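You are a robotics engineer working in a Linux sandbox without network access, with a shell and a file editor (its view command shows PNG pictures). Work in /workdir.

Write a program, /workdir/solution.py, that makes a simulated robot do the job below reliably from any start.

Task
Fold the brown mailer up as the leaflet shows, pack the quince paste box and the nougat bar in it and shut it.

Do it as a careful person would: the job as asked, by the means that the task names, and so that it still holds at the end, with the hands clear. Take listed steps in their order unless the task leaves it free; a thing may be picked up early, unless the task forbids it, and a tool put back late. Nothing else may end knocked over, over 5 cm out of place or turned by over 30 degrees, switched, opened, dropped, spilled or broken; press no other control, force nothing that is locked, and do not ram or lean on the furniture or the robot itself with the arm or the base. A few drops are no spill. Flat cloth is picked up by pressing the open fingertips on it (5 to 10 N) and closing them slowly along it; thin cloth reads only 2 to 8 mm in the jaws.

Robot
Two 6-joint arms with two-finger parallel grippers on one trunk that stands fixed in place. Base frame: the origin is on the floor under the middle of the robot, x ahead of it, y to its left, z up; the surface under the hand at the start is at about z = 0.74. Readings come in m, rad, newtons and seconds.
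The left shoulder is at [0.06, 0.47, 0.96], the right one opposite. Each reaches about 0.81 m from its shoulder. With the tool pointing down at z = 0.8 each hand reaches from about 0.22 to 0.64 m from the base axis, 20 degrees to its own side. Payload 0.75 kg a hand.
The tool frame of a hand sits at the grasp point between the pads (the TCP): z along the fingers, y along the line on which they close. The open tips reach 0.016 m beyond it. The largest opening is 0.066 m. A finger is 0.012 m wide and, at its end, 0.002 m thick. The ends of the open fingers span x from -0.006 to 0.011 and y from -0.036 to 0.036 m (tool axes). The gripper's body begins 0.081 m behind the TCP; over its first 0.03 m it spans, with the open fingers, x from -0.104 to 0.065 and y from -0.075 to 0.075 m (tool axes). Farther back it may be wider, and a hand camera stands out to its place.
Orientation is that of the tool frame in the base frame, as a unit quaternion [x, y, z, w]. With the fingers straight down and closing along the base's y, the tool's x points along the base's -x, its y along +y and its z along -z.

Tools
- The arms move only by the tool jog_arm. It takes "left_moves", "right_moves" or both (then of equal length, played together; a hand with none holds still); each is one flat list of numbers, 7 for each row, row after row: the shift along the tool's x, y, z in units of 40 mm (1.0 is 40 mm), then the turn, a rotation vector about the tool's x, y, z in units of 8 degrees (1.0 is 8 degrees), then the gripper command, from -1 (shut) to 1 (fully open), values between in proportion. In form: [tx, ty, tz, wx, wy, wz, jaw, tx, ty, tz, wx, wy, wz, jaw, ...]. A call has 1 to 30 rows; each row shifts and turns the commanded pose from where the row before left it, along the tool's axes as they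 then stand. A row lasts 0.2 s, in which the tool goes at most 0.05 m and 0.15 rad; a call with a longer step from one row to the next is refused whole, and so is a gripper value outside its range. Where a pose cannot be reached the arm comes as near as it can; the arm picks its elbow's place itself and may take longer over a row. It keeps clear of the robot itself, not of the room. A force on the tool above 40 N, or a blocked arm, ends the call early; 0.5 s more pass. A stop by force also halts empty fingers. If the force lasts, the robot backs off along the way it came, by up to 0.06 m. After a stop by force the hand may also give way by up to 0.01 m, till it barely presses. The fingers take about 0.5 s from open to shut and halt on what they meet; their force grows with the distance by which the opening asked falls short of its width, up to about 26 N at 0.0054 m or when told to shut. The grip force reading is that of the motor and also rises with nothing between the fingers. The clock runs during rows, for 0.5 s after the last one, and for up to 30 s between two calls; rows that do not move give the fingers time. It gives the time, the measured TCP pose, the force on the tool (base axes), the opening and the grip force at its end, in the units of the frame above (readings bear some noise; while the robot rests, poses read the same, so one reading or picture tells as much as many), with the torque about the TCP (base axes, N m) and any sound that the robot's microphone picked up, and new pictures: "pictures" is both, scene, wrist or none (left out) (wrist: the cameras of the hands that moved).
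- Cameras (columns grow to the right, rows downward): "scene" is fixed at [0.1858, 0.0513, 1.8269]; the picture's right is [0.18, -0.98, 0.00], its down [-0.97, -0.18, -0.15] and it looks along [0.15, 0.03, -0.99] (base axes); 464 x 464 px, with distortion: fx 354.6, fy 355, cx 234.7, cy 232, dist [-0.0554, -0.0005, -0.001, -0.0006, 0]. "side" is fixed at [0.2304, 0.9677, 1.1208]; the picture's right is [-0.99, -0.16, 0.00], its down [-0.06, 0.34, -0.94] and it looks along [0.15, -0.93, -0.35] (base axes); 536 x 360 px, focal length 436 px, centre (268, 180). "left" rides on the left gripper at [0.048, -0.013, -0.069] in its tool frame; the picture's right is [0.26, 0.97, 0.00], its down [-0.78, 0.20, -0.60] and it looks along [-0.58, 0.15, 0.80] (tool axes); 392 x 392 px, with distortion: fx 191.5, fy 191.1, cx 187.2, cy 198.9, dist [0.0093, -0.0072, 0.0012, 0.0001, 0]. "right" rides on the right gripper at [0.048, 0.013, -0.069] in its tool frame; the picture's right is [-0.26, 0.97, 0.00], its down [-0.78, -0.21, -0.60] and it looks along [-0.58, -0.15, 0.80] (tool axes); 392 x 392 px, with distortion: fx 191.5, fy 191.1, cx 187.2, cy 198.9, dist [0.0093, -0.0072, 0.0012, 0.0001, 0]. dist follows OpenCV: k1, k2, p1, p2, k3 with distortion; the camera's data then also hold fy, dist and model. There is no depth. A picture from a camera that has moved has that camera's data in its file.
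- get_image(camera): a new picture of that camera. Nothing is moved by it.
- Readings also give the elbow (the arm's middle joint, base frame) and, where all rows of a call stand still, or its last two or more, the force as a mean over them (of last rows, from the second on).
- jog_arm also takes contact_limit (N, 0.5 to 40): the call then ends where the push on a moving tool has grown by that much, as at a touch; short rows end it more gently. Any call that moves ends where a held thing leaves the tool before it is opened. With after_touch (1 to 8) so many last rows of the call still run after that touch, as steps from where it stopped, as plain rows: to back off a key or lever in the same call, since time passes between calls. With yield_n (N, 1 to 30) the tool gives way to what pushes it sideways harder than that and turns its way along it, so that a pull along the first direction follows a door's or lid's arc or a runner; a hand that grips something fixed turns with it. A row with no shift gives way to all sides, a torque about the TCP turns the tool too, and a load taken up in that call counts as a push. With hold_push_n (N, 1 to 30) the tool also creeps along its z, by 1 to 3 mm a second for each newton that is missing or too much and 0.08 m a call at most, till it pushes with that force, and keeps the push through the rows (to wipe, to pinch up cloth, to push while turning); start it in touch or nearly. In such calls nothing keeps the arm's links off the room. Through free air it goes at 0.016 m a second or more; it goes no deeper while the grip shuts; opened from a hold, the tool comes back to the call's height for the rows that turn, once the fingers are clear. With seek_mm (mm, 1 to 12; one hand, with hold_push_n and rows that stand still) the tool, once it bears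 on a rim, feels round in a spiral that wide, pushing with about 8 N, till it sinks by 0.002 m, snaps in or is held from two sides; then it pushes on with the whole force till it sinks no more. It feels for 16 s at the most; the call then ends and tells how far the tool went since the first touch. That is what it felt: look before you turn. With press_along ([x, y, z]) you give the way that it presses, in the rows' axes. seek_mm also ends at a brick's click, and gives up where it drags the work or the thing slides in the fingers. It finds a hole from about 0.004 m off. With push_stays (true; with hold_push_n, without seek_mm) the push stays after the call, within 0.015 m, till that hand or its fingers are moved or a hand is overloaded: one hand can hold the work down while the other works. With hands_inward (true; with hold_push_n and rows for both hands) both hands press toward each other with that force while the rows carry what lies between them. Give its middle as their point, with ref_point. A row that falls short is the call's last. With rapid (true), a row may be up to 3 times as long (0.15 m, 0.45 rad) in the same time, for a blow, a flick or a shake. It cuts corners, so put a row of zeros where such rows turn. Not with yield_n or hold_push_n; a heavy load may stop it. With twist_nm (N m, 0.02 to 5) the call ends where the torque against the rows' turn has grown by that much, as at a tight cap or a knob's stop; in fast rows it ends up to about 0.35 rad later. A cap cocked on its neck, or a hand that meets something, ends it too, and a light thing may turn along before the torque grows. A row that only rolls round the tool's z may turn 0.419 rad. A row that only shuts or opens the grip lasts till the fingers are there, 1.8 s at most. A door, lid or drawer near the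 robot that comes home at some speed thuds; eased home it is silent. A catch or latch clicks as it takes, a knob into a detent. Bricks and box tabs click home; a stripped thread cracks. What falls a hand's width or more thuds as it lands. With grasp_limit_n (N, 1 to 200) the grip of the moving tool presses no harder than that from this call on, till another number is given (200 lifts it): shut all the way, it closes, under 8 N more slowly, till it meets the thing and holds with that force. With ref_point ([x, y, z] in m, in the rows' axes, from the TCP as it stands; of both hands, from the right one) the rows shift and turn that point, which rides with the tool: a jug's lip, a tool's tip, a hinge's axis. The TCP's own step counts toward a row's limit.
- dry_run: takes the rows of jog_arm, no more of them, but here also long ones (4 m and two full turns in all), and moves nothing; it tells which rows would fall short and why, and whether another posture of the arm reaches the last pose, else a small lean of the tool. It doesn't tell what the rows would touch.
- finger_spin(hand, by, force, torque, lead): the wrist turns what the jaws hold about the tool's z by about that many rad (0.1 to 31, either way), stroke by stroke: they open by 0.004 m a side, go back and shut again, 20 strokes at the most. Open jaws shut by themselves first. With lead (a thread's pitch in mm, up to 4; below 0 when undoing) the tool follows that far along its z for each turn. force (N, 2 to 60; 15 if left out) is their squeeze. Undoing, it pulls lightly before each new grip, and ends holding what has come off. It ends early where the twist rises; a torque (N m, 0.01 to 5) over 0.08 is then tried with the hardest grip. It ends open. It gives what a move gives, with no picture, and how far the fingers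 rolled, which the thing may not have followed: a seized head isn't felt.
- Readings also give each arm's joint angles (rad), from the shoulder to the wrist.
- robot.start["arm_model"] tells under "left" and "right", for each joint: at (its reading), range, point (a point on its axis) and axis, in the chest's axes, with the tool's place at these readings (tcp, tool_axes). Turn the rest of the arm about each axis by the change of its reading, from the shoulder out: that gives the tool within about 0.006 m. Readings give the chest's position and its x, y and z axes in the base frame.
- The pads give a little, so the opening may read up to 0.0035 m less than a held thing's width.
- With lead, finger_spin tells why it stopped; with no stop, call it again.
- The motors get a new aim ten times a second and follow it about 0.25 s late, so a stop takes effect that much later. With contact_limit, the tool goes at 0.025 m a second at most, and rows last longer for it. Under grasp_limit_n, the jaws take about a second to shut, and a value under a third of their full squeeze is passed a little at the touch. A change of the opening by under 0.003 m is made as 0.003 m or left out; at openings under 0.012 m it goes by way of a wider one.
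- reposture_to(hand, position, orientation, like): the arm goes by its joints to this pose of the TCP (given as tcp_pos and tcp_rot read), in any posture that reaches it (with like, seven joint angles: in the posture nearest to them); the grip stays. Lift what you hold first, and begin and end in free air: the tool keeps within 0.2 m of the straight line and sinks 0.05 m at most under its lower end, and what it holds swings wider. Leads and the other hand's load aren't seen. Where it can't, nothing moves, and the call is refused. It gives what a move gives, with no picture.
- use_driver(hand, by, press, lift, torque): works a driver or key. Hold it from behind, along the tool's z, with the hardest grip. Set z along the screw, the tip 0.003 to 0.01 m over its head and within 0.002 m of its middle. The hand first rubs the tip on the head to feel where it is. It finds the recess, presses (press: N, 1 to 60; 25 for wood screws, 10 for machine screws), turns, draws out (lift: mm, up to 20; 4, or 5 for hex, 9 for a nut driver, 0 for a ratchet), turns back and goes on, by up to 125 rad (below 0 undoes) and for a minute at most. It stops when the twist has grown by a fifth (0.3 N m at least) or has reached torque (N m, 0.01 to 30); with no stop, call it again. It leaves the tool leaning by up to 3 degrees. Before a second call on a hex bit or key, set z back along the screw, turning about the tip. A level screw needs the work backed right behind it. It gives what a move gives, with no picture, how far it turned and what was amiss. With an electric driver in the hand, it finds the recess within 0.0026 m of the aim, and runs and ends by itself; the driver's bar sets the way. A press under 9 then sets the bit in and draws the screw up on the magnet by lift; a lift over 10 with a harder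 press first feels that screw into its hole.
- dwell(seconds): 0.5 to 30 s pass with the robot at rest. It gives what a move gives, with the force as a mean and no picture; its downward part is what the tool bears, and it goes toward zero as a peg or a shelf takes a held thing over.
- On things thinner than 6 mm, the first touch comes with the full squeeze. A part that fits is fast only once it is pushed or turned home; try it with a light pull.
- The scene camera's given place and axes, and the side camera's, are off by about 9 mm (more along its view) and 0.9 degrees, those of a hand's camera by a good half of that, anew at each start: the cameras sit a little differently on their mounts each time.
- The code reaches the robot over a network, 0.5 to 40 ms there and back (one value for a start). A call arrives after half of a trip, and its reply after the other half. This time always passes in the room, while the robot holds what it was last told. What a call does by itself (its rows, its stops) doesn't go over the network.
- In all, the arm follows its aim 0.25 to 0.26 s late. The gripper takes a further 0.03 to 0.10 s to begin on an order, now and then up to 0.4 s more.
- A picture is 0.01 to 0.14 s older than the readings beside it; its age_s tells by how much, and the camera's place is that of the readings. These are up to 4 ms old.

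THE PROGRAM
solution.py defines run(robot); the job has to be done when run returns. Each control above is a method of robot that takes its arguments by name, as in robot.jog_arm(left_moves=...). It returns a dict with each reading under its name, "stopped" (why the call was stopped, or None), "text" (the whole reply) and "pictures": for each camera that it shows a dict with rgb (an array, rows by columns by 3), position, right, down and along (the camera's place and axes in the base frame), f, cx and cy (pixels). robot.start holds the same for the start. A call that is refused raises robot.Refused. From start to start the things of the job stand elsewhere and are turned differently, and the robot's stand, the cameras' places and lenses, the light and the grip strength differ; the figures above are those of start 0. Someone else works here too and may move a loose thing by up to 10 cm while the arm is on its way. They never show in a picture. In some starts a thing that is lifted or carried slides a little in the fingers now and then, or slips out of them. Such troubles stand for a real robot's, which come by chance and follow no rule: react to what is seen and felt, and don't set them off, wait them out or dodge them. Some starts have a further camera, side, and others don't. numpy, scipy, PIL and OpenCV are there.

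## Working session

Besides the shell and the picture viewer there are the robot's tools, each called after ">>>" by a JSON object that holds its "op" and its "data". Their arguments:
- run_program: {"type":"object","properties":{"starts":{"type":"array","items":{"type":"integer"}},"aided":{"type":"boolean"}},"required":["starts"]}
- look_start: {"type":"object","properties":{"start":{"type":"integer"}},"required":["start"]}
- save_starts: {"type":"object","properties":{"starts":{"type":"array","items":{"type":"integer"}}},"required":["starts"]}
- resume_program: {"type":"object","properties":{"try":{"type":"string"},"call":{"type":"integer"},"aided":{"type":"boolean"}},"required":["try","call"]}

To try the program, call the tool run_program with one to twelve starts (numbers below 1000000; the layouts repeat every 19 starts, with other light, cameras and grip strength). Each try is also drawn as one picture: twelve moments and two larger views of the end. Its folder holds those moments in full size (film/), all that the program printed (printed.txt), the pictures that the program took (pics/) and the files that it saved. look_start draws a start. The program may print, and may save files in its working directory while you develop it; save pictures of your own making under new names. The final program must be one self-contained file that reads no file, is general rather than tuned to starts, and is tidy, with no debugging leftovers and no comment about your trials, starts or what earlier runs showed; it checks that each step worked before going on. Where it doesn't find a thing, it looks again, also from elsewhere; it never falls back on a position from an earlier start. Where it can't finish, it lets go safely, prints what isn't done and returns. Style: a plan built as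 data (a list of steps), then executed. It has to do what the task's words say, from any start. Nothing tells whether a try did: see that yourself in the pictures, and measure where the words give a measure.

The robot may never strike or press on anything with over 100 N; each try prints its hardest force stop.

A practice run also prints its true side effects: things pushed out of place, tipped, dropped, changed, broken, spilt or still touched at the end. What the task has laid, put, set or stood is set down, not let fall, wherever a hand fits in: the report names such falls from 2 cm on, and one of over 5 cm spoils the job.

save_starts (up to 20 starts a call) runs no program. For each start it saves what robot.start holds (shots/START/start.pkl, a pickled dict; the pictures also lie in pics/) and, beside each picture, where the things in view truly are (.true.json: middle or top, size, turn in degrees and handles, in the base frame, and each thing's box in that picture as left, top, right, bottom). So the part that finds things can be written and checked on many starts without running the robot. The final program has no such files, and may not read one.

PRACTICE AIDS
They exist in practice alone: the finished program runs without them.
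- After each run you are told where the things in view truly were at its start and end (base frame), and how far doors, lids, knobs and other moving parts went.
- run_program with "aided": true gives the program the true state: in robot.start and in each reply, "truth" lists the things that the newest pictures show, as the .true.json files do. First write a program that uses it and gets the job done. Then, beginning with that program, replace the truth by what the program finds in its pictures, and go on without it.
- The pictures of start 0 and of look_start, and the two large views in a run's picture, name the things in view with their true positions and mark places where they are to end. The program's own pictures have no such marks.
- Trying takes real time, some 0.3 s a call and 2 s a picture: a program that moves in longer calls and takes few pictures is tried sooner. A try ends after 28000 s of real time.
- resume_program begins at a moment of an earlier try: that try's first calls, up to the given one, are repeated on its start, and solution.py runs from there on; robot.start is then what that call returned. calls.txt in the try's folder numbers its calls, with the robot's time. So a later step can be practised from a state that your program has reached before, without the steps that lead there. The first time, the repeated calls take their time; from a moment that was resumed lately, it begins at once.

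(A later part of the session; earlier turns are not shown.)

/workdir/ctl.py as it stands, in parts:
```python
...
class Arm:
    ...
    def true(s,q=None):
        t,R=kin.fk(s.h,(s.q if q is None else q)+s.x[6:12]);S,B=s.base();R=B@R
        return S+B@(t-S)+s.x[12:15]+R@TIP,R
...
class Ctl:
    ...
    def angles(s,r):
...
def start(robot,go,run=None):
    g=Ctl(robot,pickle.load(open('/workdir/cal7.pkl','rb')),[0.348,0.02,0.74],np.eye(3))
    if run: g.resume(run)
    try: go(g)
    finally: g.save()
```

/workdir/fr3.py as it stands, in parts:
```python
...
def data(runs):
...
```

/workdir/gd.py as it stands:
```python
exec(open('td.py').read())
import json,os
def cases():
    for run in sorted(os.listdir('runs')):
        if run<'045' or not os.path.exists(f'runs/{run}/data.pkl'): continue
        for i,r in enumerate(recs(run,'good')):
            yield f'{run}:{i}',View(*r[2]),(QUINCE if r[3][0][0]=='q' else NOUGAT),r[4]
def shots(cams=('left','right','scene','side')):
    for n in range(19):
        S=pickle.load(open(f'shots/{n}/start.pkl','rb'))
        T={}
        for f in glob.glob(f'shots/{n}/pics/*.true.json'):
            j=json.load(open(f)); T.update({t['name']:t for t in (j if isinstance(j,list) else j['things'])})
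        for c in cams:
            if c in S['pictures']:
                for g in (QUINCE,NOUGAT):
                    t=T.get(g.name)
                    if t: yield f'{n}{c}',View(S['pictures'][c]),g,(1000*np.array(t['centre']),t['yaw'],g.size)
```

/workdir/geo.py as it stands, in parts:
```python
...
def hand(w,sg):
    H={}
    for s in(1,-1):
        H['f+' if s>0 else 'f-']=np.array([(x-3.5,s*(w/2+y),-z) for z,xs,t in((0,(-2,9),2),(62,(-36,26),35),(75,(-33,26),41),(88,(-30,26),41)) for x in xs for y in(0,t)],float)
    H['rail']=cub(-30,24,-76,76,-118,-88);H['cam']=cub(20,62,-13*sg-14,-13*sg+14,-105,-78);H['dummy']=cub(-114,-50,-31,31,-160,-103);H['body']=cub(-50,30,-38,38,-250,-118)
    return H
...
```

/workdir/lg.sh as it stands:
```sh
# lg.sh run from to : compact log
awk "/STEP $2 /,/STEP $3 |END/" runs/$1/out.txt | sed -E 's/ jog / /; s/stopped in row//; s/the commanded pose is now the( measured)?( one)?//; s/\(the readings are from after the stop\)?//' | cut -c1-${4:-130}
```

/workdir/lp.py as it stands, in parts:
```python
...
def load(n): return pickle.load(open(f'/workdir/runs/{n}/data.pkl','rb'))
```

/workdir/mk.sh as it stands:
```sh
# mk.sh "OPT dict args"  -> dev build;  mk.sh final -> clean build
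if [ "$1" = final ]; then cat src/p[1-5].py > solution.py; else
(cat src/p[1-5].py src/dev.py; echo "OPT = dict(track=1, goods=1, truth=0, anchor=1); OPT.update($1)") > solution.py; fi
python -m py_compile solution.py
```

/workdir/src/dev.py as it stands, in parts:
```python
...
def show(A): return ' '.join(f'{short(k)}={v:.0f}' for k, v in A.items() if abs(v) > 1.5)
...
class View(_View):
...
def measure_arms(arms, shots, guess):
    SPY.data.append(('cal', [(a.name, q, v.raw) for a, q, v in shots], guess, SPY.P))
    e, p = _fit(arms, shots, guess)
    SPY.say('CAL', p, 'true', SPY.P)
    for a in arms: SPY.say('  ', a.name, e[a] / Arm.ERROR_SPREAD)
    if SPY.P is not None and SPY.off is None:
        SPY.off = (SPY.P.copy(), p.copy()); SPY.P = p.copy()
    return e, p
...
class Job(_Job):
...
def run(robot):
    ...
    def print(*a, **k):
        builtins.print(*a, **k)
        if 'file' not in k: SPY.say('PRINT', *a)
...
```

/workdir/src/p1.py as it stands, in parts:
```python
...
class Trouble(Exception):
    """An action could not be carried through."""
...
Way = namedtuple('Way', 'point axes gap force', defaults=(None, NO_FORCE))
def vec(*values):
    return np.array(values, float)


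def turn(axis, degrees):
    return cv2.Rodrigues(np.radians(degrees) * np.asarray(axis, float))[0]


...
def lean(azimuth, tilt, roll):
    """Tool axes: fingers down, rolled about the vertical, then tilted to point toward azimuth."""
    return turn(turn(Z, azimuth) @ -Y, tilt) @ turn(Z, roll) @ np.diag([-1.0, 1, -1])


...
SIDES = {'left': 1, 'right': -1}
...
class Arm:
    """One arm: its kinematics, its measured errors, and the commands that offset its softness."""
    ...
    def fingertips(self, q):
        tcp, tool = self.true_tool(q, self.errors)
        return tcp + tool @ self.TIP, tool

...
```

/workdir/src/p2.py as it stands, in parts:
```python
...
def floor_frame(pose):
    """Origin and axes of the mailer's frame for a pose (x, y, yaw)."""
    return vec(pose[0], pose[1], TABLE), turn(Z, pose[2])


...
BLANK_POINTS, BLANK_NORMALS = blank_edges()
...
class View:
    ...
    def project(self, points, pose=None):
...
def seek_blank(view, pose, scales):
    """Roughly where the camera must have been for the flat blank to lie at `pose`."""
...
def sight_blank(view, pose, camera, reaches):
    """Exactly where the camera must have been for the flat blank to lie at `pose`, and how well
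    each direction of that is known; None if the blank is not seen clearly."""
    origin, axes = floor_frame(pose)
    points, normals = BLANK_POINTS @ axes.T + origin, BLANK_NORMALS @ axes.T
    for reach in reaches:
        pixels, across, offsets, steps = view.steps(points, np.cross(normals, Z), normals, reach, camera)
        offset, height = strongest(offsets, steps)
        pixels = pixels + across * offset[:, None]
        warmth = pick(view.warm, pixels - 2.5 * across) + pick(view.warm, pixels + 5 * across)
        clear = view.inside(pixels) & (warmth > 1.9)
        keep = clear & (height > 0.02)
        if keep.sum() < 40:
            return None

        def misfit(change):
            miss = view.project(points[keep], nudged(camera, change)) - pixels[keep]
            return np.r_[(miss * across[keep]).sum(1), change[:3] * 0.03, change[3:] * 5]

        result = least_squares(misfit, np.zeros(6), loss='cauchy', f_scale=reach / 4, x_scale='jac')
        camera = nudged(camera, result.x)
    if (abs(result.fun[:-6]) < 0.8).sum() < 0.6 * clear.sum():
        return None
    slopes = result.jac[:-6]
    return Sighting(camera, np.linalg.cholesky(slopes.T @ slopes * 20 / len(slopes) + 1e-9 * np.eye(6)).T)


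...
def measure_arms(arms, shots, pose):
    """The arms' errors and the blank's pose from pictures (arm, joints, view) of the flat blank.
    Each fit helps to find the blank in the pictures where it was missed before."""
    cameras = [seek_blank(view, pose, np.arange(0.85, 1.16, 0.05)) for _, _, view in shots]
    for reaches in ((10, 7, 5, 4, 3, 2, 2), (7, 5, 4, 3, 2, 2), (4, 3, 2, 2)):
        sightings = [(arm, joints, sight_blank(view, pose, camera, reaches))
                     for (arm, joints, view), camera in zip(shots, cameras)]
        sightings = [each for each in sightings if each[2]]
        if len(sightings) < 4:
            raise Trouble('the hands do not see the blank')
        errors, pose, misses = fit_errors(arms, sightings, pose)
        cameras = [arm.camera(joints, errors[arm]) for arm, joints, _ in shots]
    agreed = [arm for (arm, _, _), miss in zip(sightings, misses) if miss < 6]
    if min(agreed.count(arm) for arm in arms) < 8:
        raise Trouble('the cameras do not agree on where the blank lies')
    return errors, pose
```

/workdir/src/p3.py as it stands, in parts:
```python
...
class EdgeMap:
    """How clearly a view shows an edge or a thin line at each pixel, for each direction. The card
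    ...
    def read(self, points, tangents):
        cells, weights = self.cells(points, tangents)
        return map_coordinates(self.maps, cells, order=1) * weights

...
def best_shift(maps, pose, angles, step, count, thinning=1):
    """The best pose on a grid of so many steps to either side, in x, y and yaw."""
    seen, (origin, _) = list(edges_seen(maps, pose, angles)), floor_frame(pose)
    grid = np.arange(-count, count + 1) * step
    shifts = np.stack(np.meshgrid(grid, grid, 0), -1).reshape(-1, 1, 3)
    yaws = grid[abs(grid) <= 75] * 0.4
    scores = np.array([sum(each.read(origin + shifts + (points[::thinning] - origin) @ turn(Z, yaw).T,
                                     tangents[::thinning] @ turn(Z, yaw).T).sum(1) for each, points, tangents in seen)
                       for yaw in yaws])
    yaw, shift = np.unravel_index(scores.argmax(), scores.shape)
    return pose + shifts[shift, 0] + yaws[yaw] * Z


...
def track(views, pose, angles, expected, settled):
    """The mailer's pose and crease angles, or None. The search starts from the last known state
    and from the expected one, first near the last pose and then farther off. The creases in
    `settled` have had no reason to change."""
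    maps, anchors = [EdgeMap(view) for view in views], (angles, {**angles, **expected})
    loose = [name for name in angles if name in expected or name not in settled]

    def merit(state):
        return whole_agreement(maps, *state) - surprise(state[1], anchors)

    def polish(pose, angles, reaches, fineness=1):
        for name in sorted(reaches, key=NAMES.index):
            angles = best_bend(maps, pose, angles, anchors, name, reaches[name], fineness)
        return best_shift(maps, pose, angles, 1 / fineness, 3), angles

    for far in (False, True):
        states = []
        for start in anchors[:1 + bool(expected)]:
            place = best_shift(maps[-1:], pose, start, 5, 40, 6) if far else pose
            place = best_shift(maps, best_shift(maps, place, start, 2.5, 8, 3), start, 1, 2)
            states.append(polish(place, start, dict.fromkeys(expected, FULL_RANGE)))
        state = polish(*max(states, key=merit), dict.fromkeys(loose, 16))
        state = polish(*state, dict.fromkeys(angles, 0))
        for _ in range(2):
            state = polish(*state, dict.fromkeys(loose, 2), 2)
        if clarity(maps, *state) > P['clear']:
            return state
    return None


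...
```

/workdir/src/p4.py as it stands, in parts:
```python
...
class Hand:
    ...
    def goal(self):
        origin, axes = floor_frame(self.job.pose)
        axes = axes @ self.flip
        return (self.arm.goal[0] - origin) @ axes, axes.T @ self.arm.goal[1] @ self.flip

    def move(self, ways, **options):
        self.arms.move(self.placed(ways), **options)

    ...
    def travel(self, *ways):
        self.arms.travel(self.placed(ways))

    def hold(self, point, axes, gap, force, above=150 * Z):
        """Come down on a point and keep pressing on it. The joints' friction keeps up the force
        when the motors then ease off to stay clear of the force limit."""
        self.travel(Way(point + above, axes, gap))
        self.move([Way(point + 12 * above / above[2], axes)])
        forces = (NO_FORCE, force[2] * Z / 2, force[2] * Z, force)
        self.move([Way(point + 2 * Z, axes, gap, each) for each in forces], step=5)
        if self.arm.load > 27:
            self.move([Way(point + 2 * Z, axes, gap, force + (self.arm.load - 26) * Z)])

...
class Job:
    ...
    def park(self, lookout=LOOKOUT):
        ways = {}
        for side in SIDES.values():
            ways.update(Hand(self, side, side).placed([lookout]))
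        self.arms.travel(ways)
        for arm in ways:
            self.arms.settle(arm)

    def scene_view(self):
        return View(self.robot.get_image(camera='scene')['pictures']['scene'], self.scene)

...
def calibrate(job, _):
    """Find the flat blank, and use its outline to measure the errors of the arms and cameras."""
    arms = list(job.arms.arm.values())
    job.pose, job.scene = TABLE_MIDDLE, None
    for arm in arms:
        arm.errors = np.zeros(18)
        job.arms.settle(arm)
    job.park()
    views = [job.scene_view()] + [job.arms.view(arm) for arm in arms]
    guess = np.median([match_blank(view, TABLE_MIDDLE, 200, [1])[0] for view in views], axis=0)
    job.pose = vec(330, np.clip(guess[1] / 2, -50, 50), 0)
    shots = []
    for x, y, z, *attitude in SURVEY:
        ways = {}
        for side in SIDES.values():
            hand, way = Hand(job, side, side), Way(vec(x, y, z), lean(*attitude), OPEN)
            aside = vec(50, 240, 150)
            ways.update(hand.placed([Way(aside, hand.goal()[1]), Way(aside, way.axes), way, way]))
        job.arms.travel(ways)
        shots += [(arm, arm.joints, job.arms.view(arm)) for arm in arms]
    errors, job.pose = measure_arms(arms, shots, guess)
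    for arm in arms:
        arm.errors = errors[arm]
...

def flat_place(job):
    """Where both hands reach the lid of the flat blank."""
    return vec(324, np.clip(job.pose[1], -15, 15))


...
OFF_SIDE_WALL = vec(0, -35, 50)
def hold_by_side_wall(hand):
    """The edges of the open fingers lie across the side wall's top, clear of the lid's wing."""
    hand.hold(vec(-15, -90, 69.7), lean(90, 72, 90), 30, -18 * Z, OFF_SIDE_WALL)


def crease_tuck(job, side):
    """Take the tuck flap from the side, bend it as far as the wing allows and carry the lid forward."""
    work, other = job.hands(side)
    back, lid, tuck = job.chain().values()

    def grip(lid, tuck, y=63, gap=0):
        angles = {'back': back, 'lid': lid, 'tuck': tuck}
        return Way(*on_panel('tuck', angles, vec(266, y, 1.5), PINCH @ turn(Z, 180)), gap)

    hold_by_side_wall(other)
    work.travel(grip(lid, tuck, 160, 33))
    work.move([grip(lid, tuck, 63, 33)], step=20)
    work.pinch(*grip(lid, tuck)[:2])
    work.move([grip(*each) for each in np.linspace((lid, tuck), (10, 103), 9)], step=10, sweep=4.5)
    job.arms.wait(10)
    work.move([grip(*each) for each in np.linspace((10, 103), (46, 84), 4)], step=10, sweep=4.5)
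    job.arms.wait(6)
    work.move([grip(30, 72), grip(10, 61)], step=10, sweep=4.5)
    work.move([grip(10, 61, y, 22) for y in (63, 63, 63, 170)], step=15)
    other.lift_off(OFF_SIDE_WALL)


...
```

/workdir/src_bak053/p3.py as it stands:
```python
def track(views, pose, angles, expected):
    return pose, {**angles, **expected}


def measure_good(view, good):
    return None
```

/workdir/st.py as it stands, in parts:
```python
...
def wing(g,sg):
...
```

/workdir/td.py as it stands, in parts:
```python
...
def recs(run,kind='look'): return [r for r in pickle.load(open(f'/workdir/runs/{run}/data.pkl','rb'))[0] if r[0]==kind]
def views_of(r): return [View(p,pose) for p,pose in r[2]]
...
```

View /workdir/runs/057_start6/film.png

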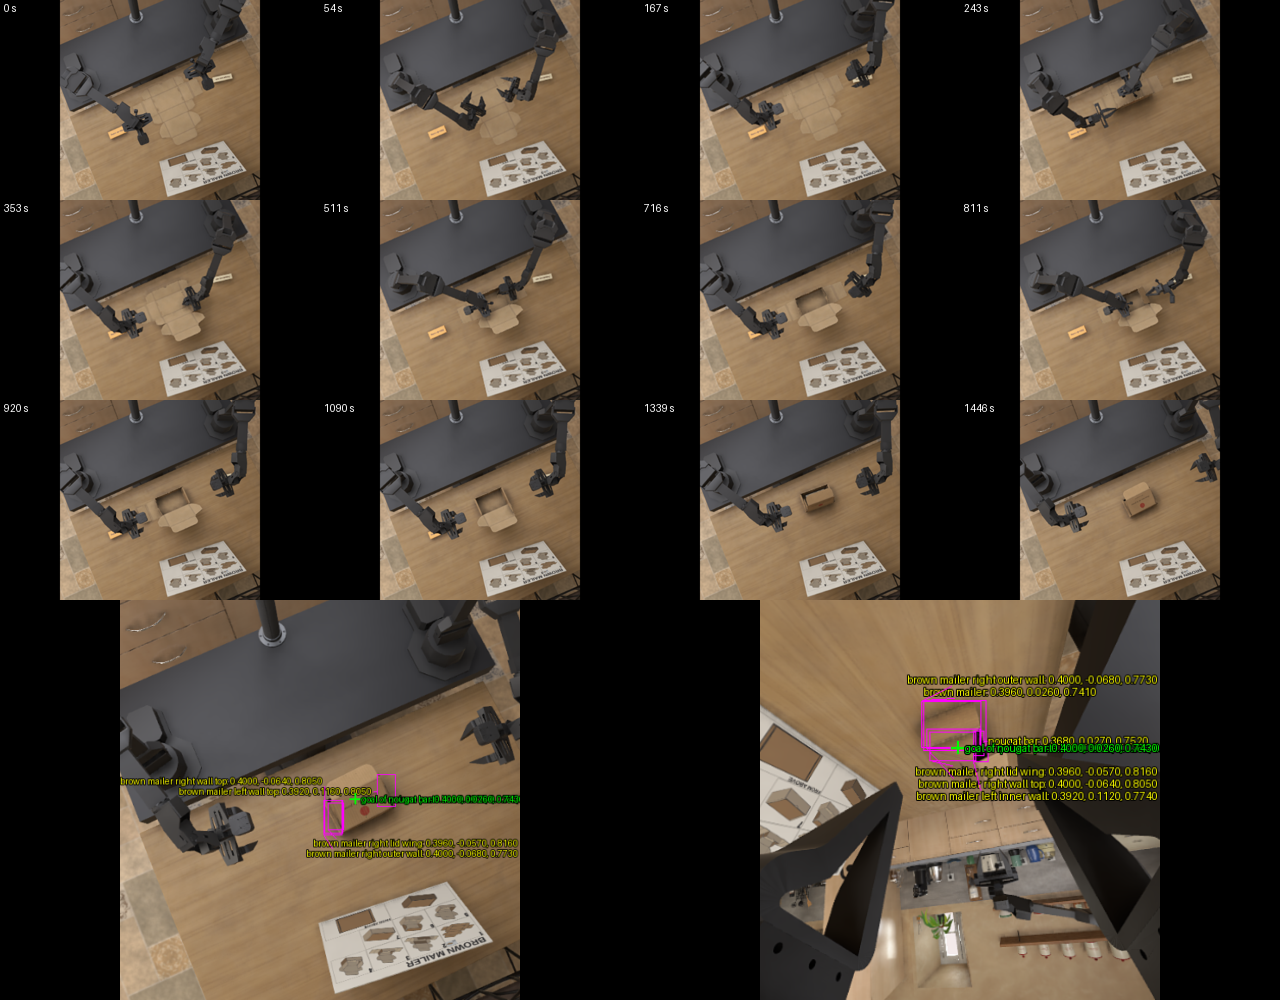

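```bash
cd /workdir && grep -n -A4 "def hold_by_side_wall" src_bak053/p4.py; sh lg.sh 057_start6 14 15 | grep -v " rep " | head -9; echo; sh lg.sh 056_start5 15 16 | grep -v " rep " | cut -c1-100 | head -22
```

```text
517:def hold_by_side_wall(hand):
518-    """The flank of the shut fingers lies on the side wall's top."""
519-    hand.hold(vec(-5, -88.5, 67.5), lean(90, 72, 0), 0, vec(0, 3, -20), above=60)
520-
521-
STEP 14 fold the tuck flap call 524 t=1276
  525 1283s R[-15,-126,118] e[-0.4,-1.3,-1.9] F3 w30 | 
  526 1284s R[-14,-99,83] e[0.7,-1.1,1.7] F5 w30 | 
  527 1286s R[-16,-91,68] e[-0.9,-0.7,-3.4] F18 w30 | 
  528 1292s L[165,160,164] e[-0.4,0.1,0.6] F5 w33 | 
  529 1294s L[163,61,164] e[-1.9,-1.8,0.3] F8 w33 | 
  530 1296s L[165,61,164] e[-0.4,-2.3,0.4] F7 w2 | L=-47
  531 1302s L[33,61,188] e[26.8,-2.1,28.9] F8 w2 | L=-7 T=73
  532 1305s L[-1,61,158] e[-6.8,-2.2,-1.2] F6 w2 dP[2, 1, -1] | L=16 T=95

STEP 15 shut the lid call 569 t=1226
  570 1230s R[-5,-88,129] e[-0.5,0.8,-1.2] F3 w40 | 
  571 1231s R[-6,-88,82] e[-1.4,0.9,-0.2] F5 w40 | 
  572 1232s R[-7,-87,70] e[-2.3,1.5,-2.0] F17 w40 | 
  573 1233s L[41,161,226] e[0.0,1.0,-1.0] F6 w45 | 
  574 1235s L[50,-29,217] e[-0.9,0.5,0.2] F9 w45 | 
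  575 1237s L[49,-30,196] e[-1.7,0.2,-1.2] F1 w45 | 
  576 1239s L[4,-30,170] e[-0.3,0.5,-0.2] F10 w45 | L=25
  577 1241s L[-11,-31,151] e[0.2,-0.6,0.9] F8 w45 | L=34 T=70
  578 1242s L[-18,-31,135] e[-1.2,-0.6,2.0] F8 w45 | L=41 T=82
  579 1244s L[-15,-30,125] e[1.4,-0.4,4.5] F5 w45 | L=45 T=101
  580 1245s L[-13,-30,113] e[2.0,-0.4,1.8] F6 w45 | L=51 T=116
  581 1246s L[-14,-30,108] e[5.5,0.5,5.4] F5 w45 | T=120
  582 1247s L[-17,-29,99] e[6.1,0.9,4.9] F6 w45 | L=55
  583 1248s L[-21,-29,93] e[6.4,1.2,5.2] F3 w45 | L=58
  584 1250s L[-24,-29,87] e[6.8,1.2,3.3] F4 w45 | L=62
  585 1251s L[-30,-30,77] e[-2.3,-0.1,-3.5] F7 w50 | L=73 T=102
  586 1253s L[-36,-29,74] e[-0.2,1.0,-2.8] F6 w60 | L=79 T=99
  587 1254s L[-39,-28,70] e[0.3,1.9,-3.3] F7 w64 | L=87 T=93
  588 1255s L[-40,-27,66] e[-0.1,3.1,-2.8] F9 w64 | L=91 T=88
  589 1268s dwe | 
  590 1272s L[-40,69,169] e[-0.2,-0.8,0.6] F7 w64 | 
```

```bash
cd /workdir && ls runs/057_start4/pics | grep png | sed -n '22,28p'; python - <<'E'
import cv2,glob,numpy as np
f=sorted(glob.glob('/workdir/runs/057_start4/pics/*.png'))
print(len(f))
k=[i for i,x in enumerate(f) if 'scene' in x]
print([f[i][-16:] for i in k][:4])
i=k[2] if '000' in f[k[0]][-16:] else k[1]
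ims=[cv2.resize(cv2.imread(x),(520,520)) for x in f[i:i+3]]
cv2.imwrite('/workdir/v.png',np.hstack(ims))
E
```

```text
042_left.png
043_right.png
047_left.png
048_right.png
052_left.png
053_right.png
059_scene.png
104
['cs/000_scene.png', 'cs/007_scene.png', 'cs/059_scene.png', 'cs/071_scene.png']
```

View /workdir/v.png

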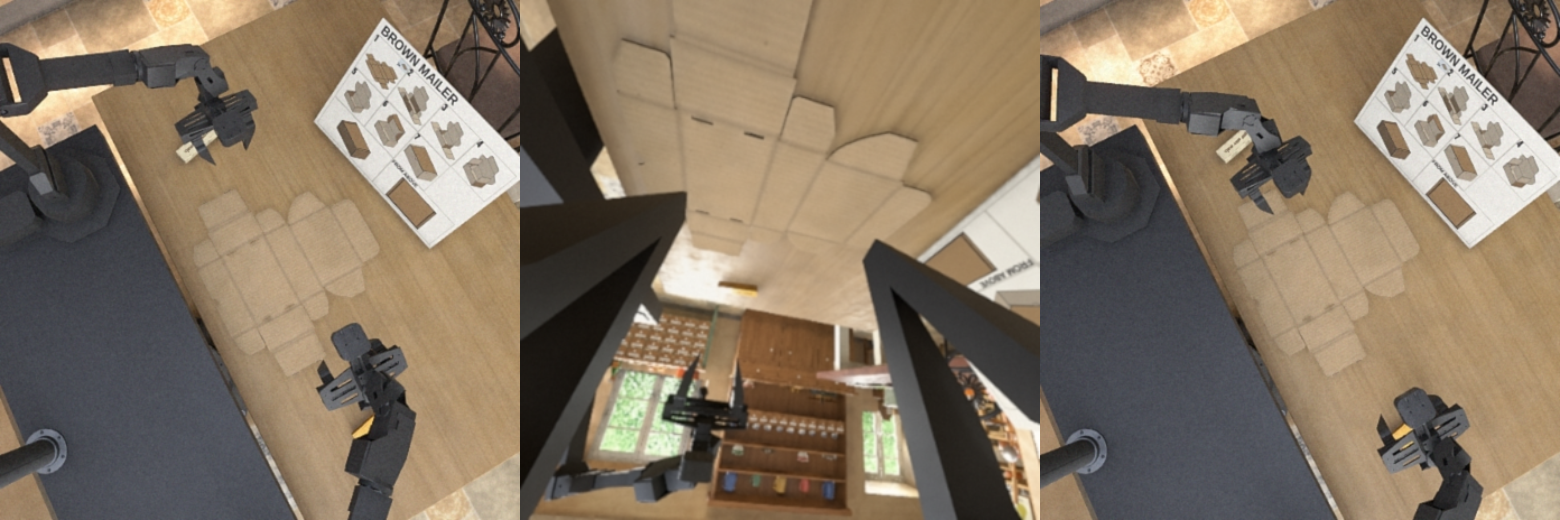

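```bash
cd /workdir && export OMP_NUM_THREADS=1 && top -bn1 | head -12 | tail -6; python - <<'E'
s=open('src/p3.py').read()
s=s.replace('''    """The mailer's pose and crease angles, or None. The search starts from the last known state
    and from the expected one, first near the last pose and then farther off. The creases in
    `settled` have had no reason to change."""
    maps, anchors = [EdgeMap(view) for view in views], (angles, {**angles, **expected})
''','''    """The mailer's pose and crease angles, or None. The search starts from the last known state,
    from the expected one and from halfway between, first near the last pose and then farther off.
    The creases in `settled` have had no reason to change."""
    maps, anchors = [EdgeMap(view) for view in views], (angles, {**angles, **expected})
    halfway = {name: (angle + anchors[1][name]) / 2 for name, angle in angles.items()}
    starts = (*anchors, halfway)[:1 + min(len(expected), 2)]
''')
s=s.replace("for start in anchors[:1 + bool(expected)]:","for start in starts:")
s=s.replace("place = best_shift(maps, best_shift(maps, place, start, 2.5, 8, 3), start, 1, 2)","place = best_shift(maps, best_shift(maps, place, start, 3, 12, 4), start, 1, 2)")
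s=s.replace("yaws = grid[abs(grid) <= 75] * 0.4","yaws = grid[abs(grid) <= (2 + 0.4 * count) * step] * 0.4")
open('src/p3.py','w').write(s)

s=open('src/p4.py').read()
a=s.index("    job.park()\n    scene = job.scene_view()"); b=s.index("\n\ndef flat_place")
s=s[:a]+'''    job.park()
    scene, state = job.scene_view(), track(list(map(job.arms.view, arms)), job.pose, job.angles, {}, job.angles)
    if not state or abs(state[0] - job.pose).max() > 6:
        raise Trouble('the blank is no longer where it was')
    roughly = seek_blank(scene, job.pose, [1])
    sighting = sight_blank(scene, job.pose, roughly, (3, 2, 2))
    job.scene = sighting.camera if sighting else roughly
'''+s[b:]
a=s.index("def hold_by_side_wall"); b=s.index("def crease_tuck")
s=s[:a]+'''def hold_by_side_wall(hand):
    """The edges of the open fingers lie across the side wall's narrow top, clear of the lid's wing.
    They first nudge the wall, so that its place is known from the hand's own."""
    axes, touch, nudge = lean(90, 72, 90), vec(-15, -97.7, 54), 4.5 * Y
    hand.travel(Way(touch - 10 * Y + OFF_SIDE_WALL, axes, 30))
    hand.move([Way(touch - 10 * Y, axes)])
    hand.move([Way(touch + nudge, axes)] * 2, step=4)
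    hand.job.pose = hand.job.pose + floor_frame(hand.job.pose)[1] @ hand.flip @ nudge
    hand.move([Way(touch + shift, axes) for shift in (-7 * Y, vec(0, -7, 26))], step=10)
    hand.hold(vec(-15, -88.7, 69.7), axes, 30, -18 * Z, vec(0, -3, 12))


'''+s[b:]
s=s.replace('''        if self.arm.load > 27:
            self.move([Way(point + 2 * Z''','''        if self.arm.fingertips(self.arm.joints)[0][2] < self.arm.goal[0][2] - 11:
            raise Trouble('the holding hand has missed its place')
        if self.arm.load > 27:
            self.move([Way(point + 2 * Z''')
open('src/p4.py','w').write(s)
E
cat > t11.py <<'E'
exec(open('gd.py').read()); cv2.setNumThreads(1)
import multiprocessing as mp
_fe=fit_errors
def fit_errors(arms,s,g):
    global LAST
    r=_fe(arms,s,g); LAST=[(a.name[0],m) for (a,_,_),m in zip(s,r[2])]; return r
def one(run):
    r=recs(run,'cal')[0]; n=int(run.split('start')[1]); S=pickle.load(open(f'shots/{n}/start.pkl','rb'))
    arms={k:Arm(k,S) for k in SIDES}
    try: e,p=measure_arms(list(arms.values()),[(arms[a],q,View(*raw)) for a,q,raw in r[1]],r[2])
    except Trouble as t: return run,t
    return run,[(sum(a==k for a,m in LAST),sum(a==k and m<6 for a,m in LAST),round(float(np.median([m for a,m in LAST if a==k])),1)) for k in 'lr']
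runs=[r for r in sorted(os.listdir('runs')) if r>='045' and os.path.exists(f'runs/{r}/data.pkl') and recs(r,'cal')]
for x in mp.Pool(2).map(one,runs,1): print(*x)
for n in range(19):
    S=pickle.load(open(f'shots/{n}/start.pkl','rb')); v=View(S['pictures']['scene'])
    j=json.load(open(f'shots/{n}/pics/000_scene.true.json')); t=[t for t in (j if isinstance(j,list) else j['things']) if t['name']=='brown mailer'][0]
    pose=vec(t['centre'][0]*1000,t['centre'][1]*1000,(t['yaw']+180)%180-90); r=seek_blank(v,pose,[1]); s=sight_blank(v,pose,r,(3,2,2))
    pts=BLANK_POINTS@turn(Z,pose[2]).T+floor_frame(pose)[0]
    print(n,s and round(float(np.abs(v.project(pts,r)-v.project(pts,s.camera)).max()),1),end='; ')
print()
for r in recs('057_start6')[-2:]:
    t=time.process_time(); s=track(views_of(r),r[3],r[4],r[5],[(n,k) for k in (1,-1) for n in('outer','top','inner','front ear','back ear')]); print(s and (s[0]-r[6][0],show(s[1])),time.process_time()-t)
E
time python t11.py; python fake.py 330 0 3 4,-2 | tail -5
```

```text
  PID USER      PR  NI    VIRT    RES    SHR S  %CPU  %MEM     TIME+ COMMAND
    1 root      10 -10   67336  14148  10128 S   0.0   0.3   1:51.18 process_a+
    2 root      20   0       0      0      0 S   0.0   0.0   0:00.02 kthreadd
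    3 root      20   0       0      0      0 S   0.0   0.0   0:00.00 pool_work+
    4 root       0 -20       0      0      0 I   0.0   0.0   0:00.00 kworker/R+
    5 root       0 -20       0      0      0 I   0.0   0.0   0:00.00 kworker/R+
survey                           t=74 reach 556 margin 20 lf+/goods(38,0.54) rf-/goods(38,0.54) ldummy/leaf(41,0.5) rdummy/leaf(41,0.5) ldummy/deck(43,0.42)multiprocessing.pool.RemoteTraceback: 
"""
Traceback (most recent call last):
  File "/workdir/t11.py", line 10, in one
    try: e,p=measure_arms(list(arms.values()),[(arms[a],q,View(*raw)) for a,q,raw in r[1]],r[2])
                                                          ~~~~^^^^^^
  File "<string>", line 384, in __init__
ValueError: The truth value of an array with more than one element is ambiguous. Use a.any() or a.all()
"""

The above exception was the direct cause of the following exception:

Traceback (most recent call last):
  File "/workdir/t11.py", line 14, in <module>
    for x in mp.Pool(2).map(one,runs,1): print(*x)
             ~~~~~~~~~~~~~~^^^^^^^^^^^^
ValueError: The truth value of an array with more than one element is ambiguous. Use a.any() or a.all()

real	1m42.555s
user	3m13.627s
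sys	0m2.323s
Traceback (most recent call last):
  File "/workdir/fake.py", line 73, in <module>
    for st in PLAN[1:]: carry_out(J,wrap(st))
                        ~~~~~~~~~^^^^^^^^^^^^
  File "<string>", line 1686, in carry_out
  File "/workdir/fake.py", line 67, in act
    A0=dict(j.angles);st.action(j,sub);j.pending=(st.name,A0)
                      ~~~~~~~~~^^^^^^^
  File "<string>", line 1524, in make_room
  File "<string>", line 1474, in find_good
TypeError: meas() takes 2 positional arguments but 3 were given
```

```bash
cd /workdir && export OMP_NUM_THREADS=1 && sed -i "s/if r>='045' and os.path.exists/if r>='048' and os.path.exists/" t11.py && timeout 560 python t11.py; sed -n 45,80p fake.py
```

```text
048_start14 [(8, np.int64(8), 1.6), (10, np.int64(10), 1.2)]
048_start3 [(10, np.int64(10), 1.3), (10, np.int64(10), 1.2)]
056_start11 [(10, np.int64(10), 1.5), (10, np.int64(10), 1.1)]
056_start5 [(9, np.int64(9), 0.8), (10, np.int64(10), 1.3)]
057_start4 [(9, np.int64(9), 1.8), (10, np.int64(10), 1.0)]
057_start6 [(8, np.int64(8), 1.2), (10, np.int64(10), 1.2)]
0 1.0; 1 1.0; 2 1.9; 3 0.8; 4 1.8; 5 1.4; 6 0.9; 7 1.2; 8 0.9; 9 2.8; 10 1.4; 11 0.8; 12 1.7; 13 1.8; 14 0.8; 15 1.6; 16 1.6; 17 1.5; 18 1.8; 
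(array([-0.5, -2. ,  0.6]), 'F=93 B=92 L=54 T=47 feL=91 beL=90 wL=89 oL=91 tL=89 iL=89 feR=90 beR=90 wR=89 oR=92 tR=86 iR=90') 10.193609268
(array([-1.5, -2.5,  0.2]), 'F=93 B=91 L=55 T=44 feL=91 beL=90 wL=91 oL=91 tL=89 iL=89 feR=90 beR=90 wR=90 oR=92 tR=86 iR=90') 8.754164295999999
G={QUINCE:Place(vec(x0+40,y0-370,749.5),100,QUINCE.size),NOUGAT:Place(vec(x0+40,y0+400,749),-40,NOUGAT.size)}
def meas(arm,g):
    J.last=G[g]
    if abs(arm.goal[0][1]-J.pose[1])<80 and arm.goal[0][2]>900: return Place(vec(*J.pose[:2],752),90,g.size)
    if np.linalg.norm(arm.goal[0][:2]-G[g].middle[:2])>90 and getattr(J,'took',0)==g: G[g]=G[g]._replace(middle=vec(*arm.goal[0][:2],749))
    if arm.goal[0][2]<800: J.took=g
    return G[g]
J.measure=meas
YAW=float(sys.argv[3]);DP=vec(*eval(sys.argv[4]))
def look(e):
    if J.pending[0].startswith('slide'): J.pose=vec(*(J.pose[:2]+DP),YAW)
    J.park();J.angles={**J.angles,**e}
J.look=look
J.pose=TABLE_MIDDLE;J.park();J.pose=vec(330,np.clip(y0/2,-50,50),0)
for x,y,z,*att in SURVEY:
    ways={}
    for side in(1,-1):
        way=Way(vec(x,y,z),lean(*att),OPEN);h=Hand(J,side,side);a=vec(50,240,150);ways.update(h.placed([Way(a,h.goal()[1]),Way(a,way.axes),way,way]))
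    J.arms.travel(ways)
J.pose=vec(x0,y0,YAW);J.park();J.scene=1;audit('survey',J.angles,J.angles,45)
def wrap(st):
    def act(j,sub):
        A0=dict(j.angles);st.action(j,sub);j.pending=(st.name,A0)
        if st.action is fold_ears: j.angles.update(front=83,back=82)
    return st._replace(action=act,needs=[wrap(n) for n in st.needs])
_look=look
def look2(e): _look(e);audit(*J.pending,J.angles)
J.look=look2
for st in PLAN[1:]: carry_out(J,wrap(st))
print(J.arms.t,J.arms.calls)
```

```bash
cd /workdir && export OMP_NUM_THREADS=1 && sed -i 's/< 0.6 \* clear.sum()/< 0.5 * clear.sum()/; s/for arm in arms) < 8:/for arm in arms) < 6:/' src/p2.py && sed -i 's/def meas(arm,g):/def meas(arm,g,spot):/; s/return Place(vec(\*J.pose\[:2\],752),90,g.size)/return Place(vec(J.pose[0]+g.slot,J.pose[1],752),90,g.size)/' fake.py && sh mk.sh "track=1,goods=1,truth=0" && python fake.py 330 0 3 4,-2 | tail -8 | cut -c1-230
```

```text
survey                           t=74 reach 556 margin 20 lf+/goods(38,0.54) rf-/goods(38,0.54) ldummy/leaf(41,0.5) rdummy/leaf(41,0.5) ldummy/deck(43,0.42)
lift the back wall               t=166 reach 548 margin 16 rf-/lid(-27,0.47) rf-/tuck(-19,0.46) rrail/tuck(-19,0.46) rf+/lid(-9,0.46) rf-/wingR(-1,0.46)
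fold the ears in                 t=378 reach 527 margin 13 lrail/deck(9,0.32)
roll a side wall in              t=605 reach 519 margin 24 hands(7,'rail|cam',0.73)
roll a side wall in              t=728 reach 518 margin 25 hands(8,'cam|rail',0.73)
slide the mailer into place      t=866 reach 590 margin 10
1044.2000000000007 318
```

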